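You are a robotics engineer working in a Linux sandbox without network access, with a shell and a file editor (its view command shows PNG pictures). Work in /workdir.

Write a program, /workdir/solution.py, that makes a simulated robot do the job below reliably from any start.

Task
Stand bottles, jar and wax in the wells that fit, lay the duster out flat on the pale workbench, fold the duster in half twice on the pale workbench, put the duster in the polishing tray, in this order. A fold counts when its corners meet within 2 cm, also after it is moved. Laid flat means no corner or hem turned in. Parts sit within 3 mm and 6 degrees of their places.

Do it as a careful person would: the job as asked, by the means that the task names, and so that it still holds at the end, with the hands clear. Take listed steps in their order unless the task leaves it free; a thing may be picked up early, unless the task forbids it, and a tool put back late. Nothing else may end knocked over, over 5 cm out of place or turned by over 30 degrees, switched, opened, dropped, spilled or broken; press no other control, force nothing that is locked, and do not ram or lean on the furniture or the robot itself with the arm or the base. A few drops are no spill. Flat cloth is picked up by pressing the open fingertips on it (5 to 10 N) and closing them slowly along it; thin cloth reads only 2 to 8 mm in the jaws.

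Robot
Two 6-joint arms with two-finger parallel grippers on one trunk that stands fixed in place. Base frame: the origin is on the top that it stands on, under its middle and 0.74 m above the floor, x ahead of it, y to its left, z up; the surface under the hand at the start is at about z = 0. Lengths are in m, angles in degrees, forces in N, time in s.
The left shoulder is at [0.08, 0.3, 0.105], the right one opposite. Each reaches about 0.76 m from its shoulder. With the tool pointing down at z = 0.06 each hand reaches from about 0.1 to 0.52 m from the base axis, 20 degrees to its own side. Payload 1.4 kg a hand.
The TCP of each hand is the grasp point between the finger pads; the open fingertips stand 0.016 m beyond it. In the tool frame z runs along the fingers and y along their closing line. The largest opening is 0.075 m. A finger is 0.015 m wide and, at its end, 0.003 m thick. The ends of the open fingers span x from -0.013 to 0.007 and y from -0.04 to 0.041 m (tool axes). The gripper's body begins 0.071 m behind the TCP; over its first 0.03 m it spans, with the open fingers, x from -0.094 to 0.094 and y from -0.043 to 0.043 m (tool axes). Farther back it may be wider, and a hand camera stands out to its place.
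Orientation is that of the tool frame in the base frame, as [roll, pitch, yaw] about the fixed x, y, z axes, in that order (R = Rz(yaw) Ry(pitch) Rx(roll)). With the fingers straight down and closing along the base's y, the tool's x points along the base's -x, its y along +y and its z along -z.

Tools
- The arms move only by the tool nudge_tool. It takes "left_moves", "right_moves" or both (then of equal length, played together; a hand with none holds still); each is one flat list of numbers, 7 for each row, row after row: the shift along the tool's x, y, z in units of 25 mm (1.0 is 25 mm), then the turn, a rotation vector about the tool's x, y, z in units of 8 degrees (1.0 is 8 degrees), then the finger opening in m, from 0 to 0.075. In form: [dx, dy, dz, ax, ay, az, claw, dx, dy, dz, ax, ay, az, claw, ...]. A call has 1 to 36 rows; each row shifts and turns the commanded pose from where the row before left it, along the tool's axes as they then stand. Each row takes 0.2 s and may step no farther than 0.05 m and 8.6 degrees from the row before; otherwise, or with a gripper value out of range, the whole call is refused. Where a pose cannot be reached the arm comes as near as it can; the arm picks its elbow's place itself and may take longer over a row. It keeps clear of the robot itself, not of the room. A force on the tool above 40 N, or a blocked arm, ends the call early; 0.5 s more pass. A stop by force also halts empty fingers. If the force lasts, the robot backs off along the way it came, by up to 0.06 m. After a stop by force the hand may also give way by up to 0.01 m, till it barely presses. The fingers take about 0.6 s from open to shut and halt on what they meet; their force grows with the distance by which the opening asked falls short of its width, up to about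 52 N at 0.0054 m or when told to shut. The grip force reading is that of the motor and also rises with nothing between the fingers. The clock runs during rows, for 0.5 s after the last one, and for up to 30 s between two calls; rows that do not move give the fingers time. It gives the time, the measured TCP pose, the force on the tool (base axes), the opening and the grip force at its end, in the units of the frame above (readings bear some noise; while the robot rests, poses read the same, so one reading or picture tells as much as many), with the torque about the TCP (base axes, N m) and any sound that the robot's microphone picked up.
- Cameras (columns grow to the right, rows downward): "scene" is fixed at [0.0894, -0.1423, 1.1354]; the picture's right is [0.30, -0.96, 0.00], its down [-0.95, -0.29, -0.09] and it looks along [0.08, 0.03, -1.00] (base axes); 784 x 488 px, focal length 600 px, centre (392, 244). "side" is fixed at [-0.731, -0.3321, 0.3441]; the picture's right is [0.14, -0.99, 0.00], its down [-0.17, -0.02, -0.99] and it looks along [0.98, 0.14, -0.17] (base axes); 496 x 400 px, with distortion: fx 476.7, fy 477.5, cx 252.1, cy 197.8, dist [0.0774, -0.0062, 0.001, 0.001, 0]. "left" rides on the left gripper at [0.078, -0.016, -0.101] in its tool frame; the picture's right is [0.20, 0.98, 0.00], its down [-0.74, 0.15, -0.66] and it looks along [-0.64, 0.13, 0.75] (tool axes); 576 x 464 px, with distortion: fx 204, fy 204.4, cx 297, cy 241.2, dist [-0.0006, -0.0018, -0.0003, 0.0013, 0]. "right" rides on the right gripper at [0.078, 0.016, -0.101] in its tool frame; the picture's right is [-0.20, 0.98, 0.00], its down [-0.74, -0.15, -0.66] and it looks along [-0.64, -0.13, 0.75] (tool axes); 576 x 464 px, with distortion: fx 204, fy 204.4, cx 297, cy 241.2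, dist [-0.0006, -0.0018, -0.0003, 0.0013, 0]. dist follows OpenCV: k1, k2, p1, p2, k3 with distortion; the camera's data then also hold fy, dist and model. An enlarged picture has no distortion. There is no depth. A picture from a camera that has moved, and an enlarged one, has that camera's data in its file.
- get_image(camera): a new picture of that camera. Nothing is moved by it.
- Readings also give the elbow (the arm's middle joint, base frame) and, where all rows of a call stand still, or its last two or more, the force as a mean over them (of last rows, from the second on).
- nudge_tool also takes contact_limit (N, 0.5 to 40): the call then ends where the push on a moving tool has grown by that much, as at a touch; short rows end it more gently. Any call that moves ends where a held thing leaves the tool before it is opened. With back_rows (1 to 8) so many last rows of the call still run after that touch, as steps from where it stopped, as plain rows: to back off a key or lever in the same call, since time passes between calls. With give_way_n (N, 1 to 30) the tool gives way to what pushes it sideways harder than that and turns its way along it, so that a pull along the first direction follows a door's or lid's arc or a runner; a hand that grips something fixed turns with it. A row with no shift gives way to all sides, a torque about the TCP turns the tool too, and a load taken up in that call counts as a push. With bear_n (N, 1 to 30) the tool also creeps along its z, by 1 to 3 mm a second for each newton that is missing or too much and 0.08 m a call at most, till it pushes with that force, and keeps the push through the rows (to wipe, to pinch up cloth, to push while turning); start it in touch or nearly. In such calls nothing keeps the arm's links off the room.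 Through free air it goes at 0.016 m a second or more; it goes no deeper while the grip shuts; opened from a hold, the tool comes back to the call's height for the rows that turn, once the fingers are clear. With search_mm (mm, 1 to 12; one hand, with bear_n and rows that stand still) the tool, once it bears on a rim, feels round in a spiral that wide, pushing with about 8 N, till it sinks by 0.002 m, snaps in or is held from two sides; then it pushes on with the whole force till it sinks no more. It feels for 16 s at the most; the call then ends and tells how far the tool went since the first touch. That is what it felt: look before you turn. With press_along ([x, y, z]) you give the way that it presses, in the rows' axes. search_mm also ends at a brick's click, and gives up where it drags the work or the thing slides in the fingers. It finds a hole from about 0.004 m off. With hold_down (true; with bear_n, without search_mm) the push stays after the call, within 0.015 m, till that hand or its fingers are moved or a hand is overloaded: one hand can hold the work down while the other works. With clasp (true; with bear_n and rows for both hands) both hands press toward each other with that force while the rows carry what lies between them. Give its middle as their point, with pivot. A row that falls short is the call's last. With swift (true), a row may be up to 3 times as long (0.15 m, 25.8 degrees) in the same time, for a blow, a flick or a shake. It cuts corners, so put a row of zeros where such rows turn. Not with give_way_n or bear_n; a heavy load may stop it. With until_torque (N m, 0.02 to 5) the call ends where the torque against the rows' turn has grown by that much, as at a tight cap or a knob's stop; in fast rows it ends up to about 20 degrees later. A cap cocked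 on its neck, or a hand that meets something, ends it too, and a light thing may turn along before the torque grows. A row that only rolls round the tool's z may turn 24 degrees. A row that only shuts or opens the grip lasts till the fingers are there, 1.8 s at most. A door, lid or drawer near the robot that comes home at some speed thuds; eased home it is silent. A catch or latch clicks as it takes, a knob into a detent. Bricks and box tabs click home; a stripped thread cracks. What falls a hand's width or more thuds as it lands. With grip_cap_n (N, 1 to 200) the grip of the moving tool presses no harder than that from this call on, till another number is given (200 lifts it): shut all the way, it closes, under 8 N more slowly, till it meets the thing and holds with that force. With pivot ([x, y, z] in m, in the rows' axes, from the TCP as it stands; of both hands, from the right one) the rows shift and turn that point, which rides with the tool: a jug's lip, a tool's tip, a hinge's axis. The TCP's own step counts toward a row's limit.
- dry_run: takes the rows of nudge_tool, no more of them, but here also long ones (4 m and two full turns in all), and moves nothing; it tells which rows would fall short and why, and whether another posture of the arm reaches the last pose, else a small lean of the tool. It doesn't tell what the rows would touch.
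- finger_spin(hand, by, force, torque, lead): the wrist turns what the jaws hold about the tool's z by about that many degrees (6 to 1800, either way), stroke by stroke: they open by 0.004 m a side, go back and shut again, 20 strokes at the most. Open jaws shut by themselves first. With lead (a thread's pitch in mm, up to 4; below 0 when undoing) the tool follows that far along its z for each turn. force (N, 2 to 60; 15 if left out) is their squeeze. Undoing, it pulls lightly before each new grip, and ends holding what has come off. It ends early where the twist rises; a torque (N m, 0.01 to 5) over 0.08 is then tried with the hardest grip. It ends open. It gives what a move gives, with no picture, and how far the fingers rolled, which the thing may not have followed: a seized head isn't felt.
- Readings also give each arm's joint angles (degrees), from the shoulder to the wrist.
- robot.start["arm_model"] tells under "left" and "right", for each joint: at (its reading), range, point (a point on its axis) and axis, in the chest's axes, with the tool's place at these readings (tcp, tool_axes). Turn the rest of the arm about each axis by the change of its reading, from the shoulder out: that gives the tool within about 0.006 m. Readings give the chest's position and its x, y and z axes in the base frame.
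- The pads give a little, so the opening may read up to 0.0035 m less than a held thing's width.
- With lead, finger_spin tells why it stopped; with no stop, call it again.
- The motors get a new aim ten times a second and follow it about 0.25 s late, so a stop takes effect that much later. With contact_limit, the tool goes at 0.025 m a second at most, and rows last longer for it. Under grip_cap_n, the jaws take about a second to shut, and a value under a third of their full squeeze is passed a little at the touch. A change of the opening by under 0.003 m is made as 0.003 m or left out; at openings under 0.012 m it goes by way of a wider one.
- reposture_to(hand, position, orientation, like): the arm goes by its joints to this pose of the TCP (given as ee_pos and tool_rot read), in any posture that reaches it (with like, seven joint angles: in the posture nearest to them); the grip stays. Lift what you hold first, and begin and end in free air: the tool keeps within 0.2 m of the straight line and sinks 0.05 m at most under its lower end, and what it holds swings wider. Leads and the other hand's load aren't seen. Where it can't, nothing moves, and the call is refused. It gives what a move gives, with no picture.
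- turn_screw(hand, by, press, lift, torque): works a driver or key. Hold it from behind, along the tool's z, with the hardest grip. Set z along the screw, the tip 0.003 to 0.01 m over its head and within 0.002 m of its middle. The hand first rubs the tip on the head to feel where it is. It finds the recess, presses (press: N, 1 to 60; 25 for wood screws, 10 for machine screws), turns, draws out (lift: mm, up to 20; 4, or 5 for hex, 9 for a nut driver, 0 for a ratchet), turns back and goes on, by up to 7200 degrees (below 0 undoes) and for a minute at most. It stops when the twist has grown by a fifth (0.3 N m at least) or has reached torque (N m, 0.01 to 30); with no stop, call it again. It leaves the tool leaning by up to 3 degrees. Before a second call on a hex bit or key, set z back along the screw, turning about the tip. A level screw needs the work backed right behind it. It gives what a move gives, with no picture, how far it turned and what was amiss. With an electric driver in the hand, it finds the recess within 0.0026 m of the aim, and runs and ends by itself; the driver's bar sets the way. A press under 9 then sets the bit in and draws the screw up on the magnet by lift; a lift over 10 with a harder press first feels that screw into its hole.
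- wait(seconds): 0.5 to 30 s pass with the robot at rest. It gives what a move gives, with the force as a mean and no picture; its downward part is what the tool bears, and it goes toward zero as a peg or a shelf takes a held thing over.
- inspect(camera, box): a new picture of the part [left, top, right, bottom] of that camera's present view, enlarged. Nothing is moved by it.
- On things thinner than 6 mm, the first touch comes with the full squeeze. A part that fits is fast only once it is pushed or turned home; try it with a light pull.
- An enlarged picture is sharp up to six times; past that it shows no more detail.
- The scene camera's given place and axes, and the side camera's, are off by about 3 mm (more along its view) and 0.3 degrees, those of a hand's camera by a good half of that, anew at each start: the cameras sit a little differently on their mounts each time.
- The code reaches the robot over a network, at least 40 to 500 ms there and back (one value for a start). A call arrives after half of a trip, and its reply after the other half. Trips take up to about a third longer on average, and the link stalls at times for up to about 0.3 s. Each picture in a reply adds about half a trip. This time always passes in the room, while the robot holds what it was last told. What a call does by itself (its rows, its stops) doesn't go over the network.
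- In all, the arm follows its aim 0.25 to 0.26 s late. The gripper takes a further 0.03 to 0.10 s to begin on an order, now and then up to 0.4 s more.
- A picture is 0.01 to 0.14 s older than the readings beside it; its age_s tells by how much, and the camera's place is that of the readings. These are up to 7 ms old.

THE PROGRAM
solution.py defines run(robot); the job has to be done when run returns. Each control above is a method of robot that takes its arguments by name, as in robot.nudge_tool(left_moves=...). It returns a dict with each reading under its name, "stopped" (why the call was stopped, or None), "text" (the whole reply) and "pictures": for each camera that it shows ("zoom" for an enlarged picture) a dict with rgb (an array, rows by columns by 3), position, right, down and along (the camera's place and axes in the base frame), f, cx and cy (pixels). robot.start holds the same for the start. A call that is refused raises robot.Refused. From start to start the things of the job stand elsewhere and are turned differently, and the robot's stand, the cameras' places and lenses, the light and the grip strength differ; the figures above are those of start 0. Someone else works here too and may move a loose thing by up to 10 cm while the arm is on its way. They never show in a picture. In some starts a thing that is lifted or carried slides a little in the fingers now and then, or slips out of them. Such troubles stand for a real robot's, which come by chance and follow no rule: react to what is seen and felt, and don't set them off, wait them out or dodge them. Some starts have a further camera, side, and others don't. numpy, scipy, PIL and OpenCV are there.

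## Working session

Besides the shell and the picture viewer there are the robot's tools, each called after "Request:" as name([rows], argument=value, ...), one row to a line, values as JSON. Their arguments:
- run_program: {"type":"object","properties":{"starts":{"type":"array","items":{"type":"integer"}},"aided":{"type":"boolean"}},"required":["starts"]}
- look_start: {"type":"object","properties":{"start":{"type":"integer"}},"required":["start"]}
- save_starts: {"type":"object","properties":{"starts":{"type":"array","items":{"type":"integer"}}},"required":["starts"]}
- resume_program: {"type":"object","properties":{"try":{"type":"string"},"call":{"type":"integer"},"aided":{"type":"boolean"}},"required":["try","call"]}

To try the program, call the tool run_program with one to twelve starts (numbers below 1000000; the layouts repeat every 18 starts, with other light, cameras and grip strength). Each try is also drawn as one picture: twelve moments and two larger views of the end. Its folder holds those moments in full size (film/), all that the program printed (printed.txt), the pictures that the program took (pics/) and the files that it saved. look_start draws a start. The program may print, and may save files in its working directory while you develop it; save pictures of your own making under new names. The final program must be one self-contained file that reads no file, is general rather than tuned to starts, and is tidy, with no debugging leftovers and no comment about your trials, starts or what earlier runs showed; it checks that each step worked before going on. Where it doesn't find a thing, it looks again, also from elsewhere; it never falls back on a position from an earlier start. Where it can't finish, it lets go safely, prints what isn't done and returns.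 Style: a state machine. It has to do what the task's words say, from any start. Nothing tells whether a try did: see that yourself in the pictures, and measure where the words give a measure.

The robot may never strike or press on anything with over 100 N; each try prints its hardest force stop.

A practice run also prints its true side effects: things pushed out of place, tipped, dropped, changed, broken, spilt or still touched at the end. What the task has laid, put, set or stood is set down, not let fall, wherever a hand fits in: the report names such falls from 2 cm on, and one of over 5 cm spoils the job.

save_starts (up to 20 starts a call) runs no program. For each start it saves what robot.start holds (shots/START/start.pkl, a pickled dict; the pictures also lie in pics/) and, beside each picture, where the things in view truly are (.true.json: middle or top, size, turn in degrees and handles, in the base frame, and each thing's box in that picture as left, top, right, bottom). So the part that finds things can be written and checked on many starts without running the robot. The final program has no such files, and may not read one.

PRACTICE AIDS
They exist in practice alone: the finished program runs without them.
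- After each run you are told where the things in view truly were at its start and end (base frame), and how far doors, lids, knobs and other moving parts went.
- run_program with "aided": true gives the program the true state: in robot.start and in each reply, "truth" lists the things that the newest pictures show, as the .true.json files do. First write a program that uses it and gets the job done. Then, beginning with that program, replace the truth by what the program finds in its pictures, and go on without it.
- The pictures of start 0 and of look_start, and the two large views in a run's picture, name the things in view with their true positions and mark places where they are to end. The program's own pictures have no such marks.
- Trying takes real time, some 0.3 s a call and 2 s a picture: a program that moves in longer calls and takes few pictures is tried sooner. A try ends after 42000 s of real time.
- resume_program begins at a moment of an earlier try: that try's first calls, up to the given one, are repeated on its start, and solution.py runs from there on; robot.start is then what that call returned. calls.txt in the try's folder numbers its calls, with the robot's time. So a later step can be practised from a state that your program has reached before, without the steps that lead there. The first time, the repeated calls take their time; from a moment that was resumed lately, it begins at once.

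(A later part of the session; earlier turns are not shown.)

View /workdir/view/m.png

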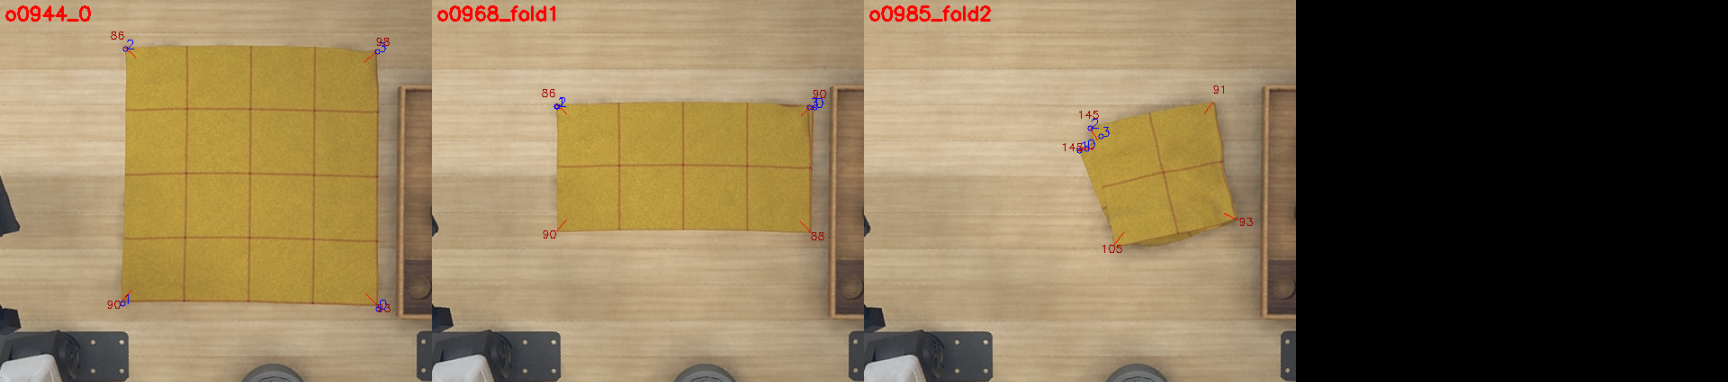

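```bash
cd /workdir; ls; ls parts dev; wc -l parts/*.py dev/*.py
```

```text
dev
parts
pics
runs
shots
solution.py
start0
view
dev:
__pycache__
arm1.py
arm2.py
ba.py
build.py
cal1.pkl
cal1.py
cal2.pkl
cal3.pkl
cam.py
core.py
ex.py
exp.py
f2.py
h.py
kin.py
lib.py
mont.py
mv.py
off.py
t1.py
t2.py
t3.py
t4.py
t5.py
t6.py
t7.py
t8.py
tray.py
variant

parts:
10_base.py
20_arm.py
30_tray.py
40_room.py
50_slide.py
60_cloth.py
70_hands.py
   150 parts/10_base.py
   259 parts/20_arm.py
   261 parts/30_tray.py
   189 parts/40_room.py
   107 parts/50_slide.py
   104 parts/60_cloth.py
   198 parts/70_hands.py
    16 dev/arm1.py
    48 dev/arm2.py
    27 dev/ba.py
     4 dev/build.py
    20 dev/cal1.py
    17 dev/cam.py
  1268 dev/core.py
    88 dev/ex.py
    49 dev/exp.py
    98 dev/f2.py
    34 dev/h.py
    57 dev/kin.py
    83 dev/lib.py
    12 dev/mont.py
     9 dev/mv.py
    31 dev/off.py
    12 dev/t1.py
     8 dev/t2.py
    11 dev/t3.py
     6 dev/t4.py
    25 dev/t5.py
    10 dev/t6.py
     9 dev/t7.py
    16 dev/t8.py
   104 dev/tray.py
  3330 total
```

```bash
cd /workdir; cat parts/10_base.py parts/20_arm.py
```

```text
"""Stand four containers in their wells, spread and fold a duster, and put it in the tray."""
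import itertools

import cv2
import numpy as np
from scipy import ndimage
from scipy.optimize import least_squares

# ------------------------------------------------------------------ geometry

UP = np.array([0.0, 0.0, 1.0])


class Setback(Exception):
    """A step did not work out; the state machine decides what follows."""


def vec(*parts):
    return np.hstack(parts).astype(float)


def unit(v):
    v = np.asarray(v, float)
    return v / (np.linalg.norm(v) + 1e-12)


def dist(a, b):
    return float(np.linalg.norm(np.asarray(a, float) - b))


def wrap(angle, period=360.0):
    return (angle + period / 2) % period - period / 2


def heading(v):
    return float(np.degrees(np.arctan2(v[1], v[0])))


def toward(angle):
    return np.array([np.cos(np.radians(angle)), np.sin(np.radians(angle))])


def rot_x(angle):
    c, s = np.cos(np.radians(angle)), np.sin(np.radians(angle))
    return np.array([[1, 0, 0], [0, c, -s], [0, s, c]])


def rot_y(angle):
    c, s = np.cos(np.radians(angle)), np.sin(np.radians(angle))
    return np.array([[c, 0, s], [0, 1, 0], [-s, 0, c]])


def rot_z(angle):
    c, s = np.cos(np.radians(angle)), np.sin(np.radians(angle))
    return np.array([[c, -s, 0], [s, c, 0], [0, 0, 1]])


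def rot(vector):
    """Rotation matrix of a rotation vector in degrees."""
    return cv2.Rodrigues(np.radians(np.asarray(vector, float)))[0]


def rotvec(R):
    """Rotation vector of a rotation matrix, in degrees."""
    axis = np.array([R[2, 1] - R[1, 2], R[0, 2] - R[2, 0], R[1, 0] - R[0, 1]]) / 2
    sine = np.linalg.norm(axis)
    return axis * np.degrees(np.arctan2(sine, (np.trace(R) - 1) / 2)) / max(sine, 1e-12)


def upright(yaw):
    """Tool pointing straight down, its camera looking along the heading yaw."""
    return rot_z(yaw) @ np.diag([-1.0, 1.0, -1.0])


def leaning(yaw, lean, lean_heading):
    """As upright, with the fingertips swung out by lean toward lean_heading."""
    return rot_z(lean_heading) @ rot_y(-lean) @ upright(yaw - lean_heading)


# ------------------------------------------------------------------- cameras

def project(cam, points):
    d = np.asarray(points, float) - cam["position"]
    z = np.maximum(d @ cam["along"], 1e-4)
    x, y = d @ cam["right"] / z, d @ cam["down"] / z
    if cam.get("dist") is not None:
        k1, k2, p1, p2, k3 = cam["dist"]
        xs, ys = np.clip(x, -2, 2), np.clip(y, -2, 2)
        r2 = xs * xs + ys * ys
        gain = 1 + r2 * (k1 + r2 * (k2 + r2 * k3))
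        x, y = (x * gain + 2 * p1 * xs * ys + p2 * (r2 + 2 * xs * xs),
                y * gain + p1 * (r2 + 2 * ys * ys) + 2 * p2 * xs * ys)
    return np.stack([cam["f"] * x + cam["cx"], cam.get("fy", cam["f"]) * y + cam["cy"]], -1)


def in_picture(cam, pixels, border=0):
    rows, cols = cam["rgb"].shape[:2]
    return ((pixels > border) & (pixels < [cols - border, rows - border])).all(-1)


def sample(image, pixels):
    """Image values at pixel places given in an array of any shape."""
    shape = pixels.shape[:-1]
    flat = (pixels.reshape(-1, 2) - 0.5).astype(np.float32)
    count = len(flat)
    flat = np.vstack([flat, np.zeros((1000 - count % 1000, 2), np.float32)]).reshape(-1, 1000, 2)
    values = cv2.remap(image, flat[..., 0], flat[..., 1], cv2.INTER_LINEAR, borderMode=cv2.BORDER_REPLICATE)
    return values.reshape(-1, *image.shape[2:])[:count].reshape(*shape, *image.shape[2:])


def carried(cam, R, shift):
    """The camera after the rigid motion x -> R x + shift."""
    return dict(cam, position=R @ cam["position"] + shift,
                right=R @ cam["right"], down=R @ cam["down"], along=R @ cam["along"])


def nudged(cam, change, pivot):
    """The camera shifted (mm) and turned (degrees) about a pivot."""
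    R = rot(change[3:])
    return carried(cam, R, pivot - R @ pivot + change[:3] / 1000)


class Grid:
    """A top-down raster of part of the bench; rows run along x, columns along y."""

    def __init__(self, low, high, cell):
        self.low, self.cell = np.array(low, float), cell
        self.shape = tuple(np.ceil((np.array(high) - low) / cell).astype(int))

    def places(self):
        return self.place(np.moveaxis(np.indices(self.shape), 0, -1))

    def place(self, index):
        return self.low + np.asarray(index) * self.cell

    def index(self, place):
        return (np.asarray(place)[..., :2] - self.low) / self.cell

    def read(self, raster, place):
        i = np.clip(np.rint(self.index(place)).astype(int), 0, np.array(self.shape) - 1)
        return raster[i[..., 0], i[..., 1]]

    def picture(self, cam, z=0.0):
        """The camera's picture laid on the plane z, and which cells it covers."""
        points = np.dstack([self.places(), np.full(self.shape, z)])
        pixels = project(cam, points)
        shrink = self.cell * cam["f"] / max(cam["position"][2], 0.1)
        rgb = cv2.GaussianBlur(cam["rgb"], (0, 0), 0.4 * shrink) if shrink > 1.5 else cam["rgb"]
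        return sample(rgb, pixels), in_picture(cam, pixels, 1)


# ---------------------------------------------------------------------- arms

UPPER_ARM, FOREARM, FOREARM_BEND, WRIST = 0.264, 0.2523, 13.76, 0.0738
WRIST_TO_TCP = np.array([0.044, 0.0, 0.1667])
FINGERTIP = np.array([-0.003, 0.0, 0.016])
JOINT_LOW = np.array([-140.0, -80.0, 26.0, -83.0, -80.0, -113.0])
JOINT_HIGH = np.array([140.0, 112.0, 168.0, 83.0, 80.0, 113.0])
OPEN = 0.075
# Spread of the errors that an arm is calibrated for: joint zeros (degrees), base shift (mm),
# base tilt (degrees), elbow sag (degrees per metre of lever), camera mount (mm, degrees).
ERROR_SPREAD = vec([0.4, 0.5, 1.0, 3, 2.5, 3], [10, 8, 3], [0.25, 0.25], [2.0], [1.7] * 3, [0.2] * 3)


def chain(axis, q):
    """TCP, tool axes and the places of shoulder, elbow, wrist and hand for joint angles q."""
    turn = rot_z(q[0])
    shoulder = axis + 0.02 * turn[:, 0]
    elbow = shoulder + UPPER_ARM * turn @ rot_y(q[1])[:, 2]
    wrist = elbow + FOREARM * turn @ rot_y(q[1] + q[2] - FOREARM_BEND)[:, 2]
    pitch = turn @ rot_y(q[1] + q[2] + q[3])
    hand = wrist + WRIST * pitch[:, 2]
    R = pitch @ rot_x(q[4]) @ rot_z(q[5])
    return hand + R @ WRIST_TO_TCP, R, (shoulder, elbow, wrist, hand)


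def solve_chain(axis, p, R):
    """Joint angles for a pose, or None where it is too far."""
    hand = p - R @ WRIST_TO_TCP - axis
    yaw = heading(hand)
    local = rot_z(-yaw) @ R
    swing = np.degrees(np.arcsin(np.clip(-local[1, 2], -1, 1)))
    pitch = wrap(heading([local[2, 2], local[0, 2]]) - 120) + 120
    roll = heading((rot_x(-swing) @ rot_y(-pitch) @ local)[:, 0])
    out, up = vec(np.hypot(hand[0], hand[1]) - 0.02, hand[2]) - WRIST * toward(pitch)[::-1]
    cosine = (out ** 2 + up ** 2 - UPPER_ARM ** 2 - FOREARM ** 2) / (2 * UPPER_ARM * FOREARM)
    if abs(cosine) > 1:
        return None
    bend = np.degrees(np.arccos(cosine))
    shoulder = heading([up, out]) - heading(vec(UPPER_ARM, 0) + FOREARM * toward(bend))
    return vec(yaw, shoulder, bend + FOREARM_BEND, pitch - shoulder - bend - FOREARM_BEND, swing, roll)


def slack(q):
    """Degrees that the nearest joint has left to its limit."""
    return -90.0 if q is None else float(min((q - JOINT_LOW).min(), (JOINT_HIGH - q).min()))


class Arm:
    """One arm, commanded in true poses; its calibration turns them into motor poses."""

    def __init__(self, rig, name):
        self.rig, self.name = rig, name
        self.side = 1 if name == "left" else -1
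        self.axis = np.array([0.06, 0.3 * self.side, 0.105])
        self.errors = np.zeros(len(ERROR_SPREAD))
        self.sightings = []
        self.calibrated = self.holding = False
        self.attitude = 0.0, 0.0
        self.width = self.reading("width")
        self.aim = p, R = self.motor_pose()
        self.camera = carried(rig.reply["pictures"][name], R.T, -R.T @ p)
        self.rest = None, None

    def reading(self, what):
        return self.rig.reply[f"{self.name}_{what}"]

    def motor_pose(self):
        roll, pitch, yaw = self.reading("tool_rot")
        return vec(self.reading("ee_pos")), rot_z(yaw) @ rot_y(pitch) @ rot_x(roll)

    def motor_joints(self, pose=None):
        return solve_chain(self.axis, *(pose or self.motor_pose()))

    def bearing(self, place):
        return heading(np.asarray(place)[:2] - self.axis[:2])

    def radius(self, place):
        return dist(np.asarray(place)[:2], self.axis[:2])

    @staticmethod
    def joint_errors(q, errors):
        lever = FOREARM * np.sin(np.radians(q[1] + q[2] - FOREARM_BEND)) + 0.1 * np.sin(np.radians(q[1:4].sum()))
        return errors[:6] + vec(0, 0, errors[11] * (lever - 0.25), 0, 0, 0)

    def true_pose(self, q, errors=None):
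        errors = self.errors if errors is None else errors
        p, R, _ = chain(self.axis, q + self.joint_errors(q, errors))
        tilt = rot(vec(errors[9:11], 0))
        return self.axis + tilt @ (p - self.axis) + errors[6:9] / 1000, tilt @ R

    def joints_for(self, p, R):
        untilt = rot(vec(-self.errors[9:11], 0))
        q = solve_chain(self.axis, self.axis + untilt @ (p - self.errors[6:9] / 1000 - self.axis), untilt @ R)
        return None if q is None else q - self.joint_errors(q, self.errors)

    def pose(self):
        return self.true_pose(self.motor_joints())

    def aimed(self):
        return self.true_pose(self.motor_joints(self.aim))

    def tip(self):
        p, R = self.pose()
        return p + R @ FINGERTIP

    def true_camera(self, cam, q, errors=None):
        """A picture of this hand's camera with the camera put where it truly was."""
        errors = self.errors if errors is None else errors
        p0, R0, _ = chain(self.axis, q)
        p, R = self.true_pose(q, errors)
        turn = R @ rot(errors[15:18]) @ R0.T
        offset = R0.T @ (cam["position"] - p0) + errors[12:15] / 1000
        return carried(cam, turn, p + R @ offset - turn @ cam["position"])

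    def learn(self, cam, q, seen, covariance):
        """Add a measured place of the hand camera and fit the arm's errors to all so far."""
        bare = [{k: c[k] for k in ("position", "right", "down", "along")} for c in (cam, seen)]
        weight = np.linalg.inv(np.linalg.cholesky(covariance + np.diag([0.6] * 3 + [0.04] * 3)))
        self.sightings.append((bare[0], q, bare[1], weight))
        self.errors = least_squares(self.misfit, self.errors, loss="soft_l1", f_scale=2.0,
                                    x_scale=ERROR_SPREAD).x

    def misfit(self, errors):
        parts = [errors / ERROR_SPREAD]
        for cam, q, seen, weight in self.sightings:
            model = self.true_camera(cam, q, errors)
            turn = sum(np.outer(model[k], seen[k]) for k in ("right", "down", "along"))
            parts.append(weight @ vec(1000 * (model["position"] - seen["position"]), rotvec(turn)))
        return np.concatenate(parts)

    def spheres(self, q, width):
        """Centres and radii of balls that enclose the arm; the fingers' ten come first."""
        p, R = self.true_pose(q)
        shoulder, elbow, wrist, hand = chain(self.axis, q)[2]
        crank = elbow + 0.06 * rot_z(q[0]) @ rot_y(q[1] + q[2] - 90)[:, 2]
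        finger = [(-0.003, 0.002, 0.008, 0.008), (-0.012, 0.005, -0.012, 0.014), (-0.008, 0.01, -0.036, 0.015),
                  (-0.04, 0.01, -0.035, 0.016), (-0.078, 0.01, -0.05, 0.016)]
        balls = [(x, s * (width / 2 + y), z, r) for x, y, z, r in finger for s in (-1, 1)]
        balls += [(x, y, -0.08, 0.026) for x in (-0.02, -0.07) for y in (-0.02, 0.02)]
        balls += [(0.085, -0.016 * self.side, -0.105, 0.02), (0.035, 0, -0.115, 0.015), (-0.044, 0, -0.12, 0.035)]
        balls = np.array(balls)
        motor = hand - 0.066 * rot_z(q[0]) @ rot_y(q[1:4].sum())[:, 0]
        links = [motor, hand, wrist, elbow, crank]
        links += [a + (b - a) * t for a, b in ((shoulder, elbow), (crank, wrist)) for t in (0.25, 0.5, 0.75)]
        return (np.vstack([p + balls[:, :3] @ R.T, links]),
                vec(balls[:, 3], 0.043, 0.045, 0.05, 0.055, 0.045, [0.04] * 6))

    def resting_spheres(self):
        if self.rest[0] is not self.aim:
            self.rest = self.aim, self.spheres(self.motor_joints(self.aim), OPEN)
        return self.rest[1]

    def sweep(self, q0, q1):
        """Joint angles, one set for each row, along a straight line in joint space."""
        poses = [chain(self.axis, q0 + (q1 - q0) * k / 8)[:2] for k in range(9)]
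        longest = max(max(dist(a[0], b[0]) / 0.044, np.linalg.norm(rotvec(a[1].T @ b[1])) / 8)
                      for a, b in zip(poses, poses[1:]))
        count = int(max(1, np.ceil(8 * longest)))
        return [q0 + (q1 - q0) * k / count for k in range(1, count + 1)]

    def rows(self, path, widths):
        rows, (p0, R0) = [], self.aim
        for q, self.width in zip(path, widths):
            p1, R1, _ = chain(self.axis, q)
            rows += vec(R0.T @ (p1 - p0) / 0.025, rotvec(R0.T @ R1) / 8, self.width).tolist()
            p0, R0 = p1, R1
        return rows

    def play(self, path, width=None, **options):
        return self.rig.play([self], [path], width, **options)

    def follow(self, poses, **options):
        return self.rig.follow([self], [[pose] for pose in poses], **options)

    def shift(self, by, **options):
        return self.rig.shift([self], by, **options)

    def hold(self, width=None, rows=1, **options):
        return self.rig.hold([self], width, rows, **options)

    def settle(self, p, R):
        self.rig.settle([self], [(p, R)])


def lines(arms, stations, step, turn):
    """For each arm the joint angles, row by row, along straight lines through its poses."""
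    paths, last = [[] for _ in arms], [arm.aimed() for arm in arms]
    for poses in stations:
        moves = [(p1 - p0, rotvec(R0.T @ R1)) for (p0, R0), (p1, R1) in zip(last, poses)]
        count = int(np.ceil(max(max(np.linalg.norm(d) / step, np.linalg.norm(w) / turn, 1) for d, w in moves)))
        for arm, path, (p, R), (d, w) in zip(arms, paths, last, moves):
            path += [arm.joints_for(p + d * k / count, R @ rot(w * k / count)) for k in range(1, count + 1)]
        last = poses
    return paths


class Rig:
    """The robot's calls, with the last readings kept."""

    def __init__(self, robot):
        self.robot, self.reply = robot, robot.start
        self.scene = robot.start["pictures"]["scene"]
        self.arms = [Arm(self, "left"), Arm(self, "right")]

    def other(self, arm):
        return self.arms[arm is self.arms[0]]

    def play(self, arms, paths, width=None, **options):
        """Run joint paths of equal length together; gives why they were stopped, or None."""
        if min(slack(q) for path in paths for q in path) < -2:
            raise Setback("a pose on the way is out of reach")
        widths = [np.broadcast_to(arm.width if width is None else width, len(paths[0])) for arm in arms]
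        for first in range(0, len(paths[0]), 36):
            parts = [path[first:first + 36] for path in paths]
            moves = {f"{arm.name}_moves": arm.rows(part, w[first:]) for arm, part, w in zip(arms, parts, widths)}
            self.reply = self.robot.nudge_tool(**moves, **options)
            stopped = self.reply["stopped"] or ("out of reach" if "out of reach" in self.reply["text"] else None)
            free = not stopped and not {"bear_n", "give_way_n"} & set(options)
            for arm, part in zip(arms, parts):
                arm.aim = chain(arm.axis, part[-1])[:2] if free else arm.motor_pose()
            if stopped:
                return stopped
        return None

    def follow(self, arms, stations, step=0.04, turn=7.5, **options):
        return self.play(arms, lines(arms, stations, step, turn), **options)

    def shift(self, arms, by, **options):
        return self.follow(arms, [[(p + by, R) for p, R in (arm.aimed() for arm in arms)]], **options)

    def hold(self, arms, width=None, rows=1, **options):
        """Stand still, with a new opening if one is given."""
        return self.play(arms, [[arm.motor_joints(arm.aim)] * rows for arm in arms], width, **options)

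    def settle(self, arms, poses):
        """Take out what the soft joints leave between the tools and their poses."""
        for _ in range(3):
            if all(dist(p, now) < 0.001 and np.linalg.norm(rotvec(axes.T @ R)) < 0.7
                   for (p, R), (now, axes) in zip(poses, (arm.pose() for arm in arms))):
                break
            for arm in arms:
                arm.aim = arm.motor_pose()
            self.follow(arms, [poses])

    def wait(self, seconds):
        self.reply = self.robot.wait(seconds=seconds)

    def picture(self, camera):
        return self.robot.get_image(camera=camera)["pictures"][camera]

    def close_up(self, camera, view, points, pad=4):
        """An enlarged picture of the part of a view that holds the points."""
        size = np.array(view["rgb"].shape[1::-1])
        pixels = project(view, points)
        low = np.clip(pixels.min(0) - pad, 0, size - 24)
        high = np.clip(pixels.max(0) + pad, low + 24, size)
        return self.robot.inspect(camera=camera, box=[int(v) for v in (*low, *high)])["pictures"]["zoom"]
```

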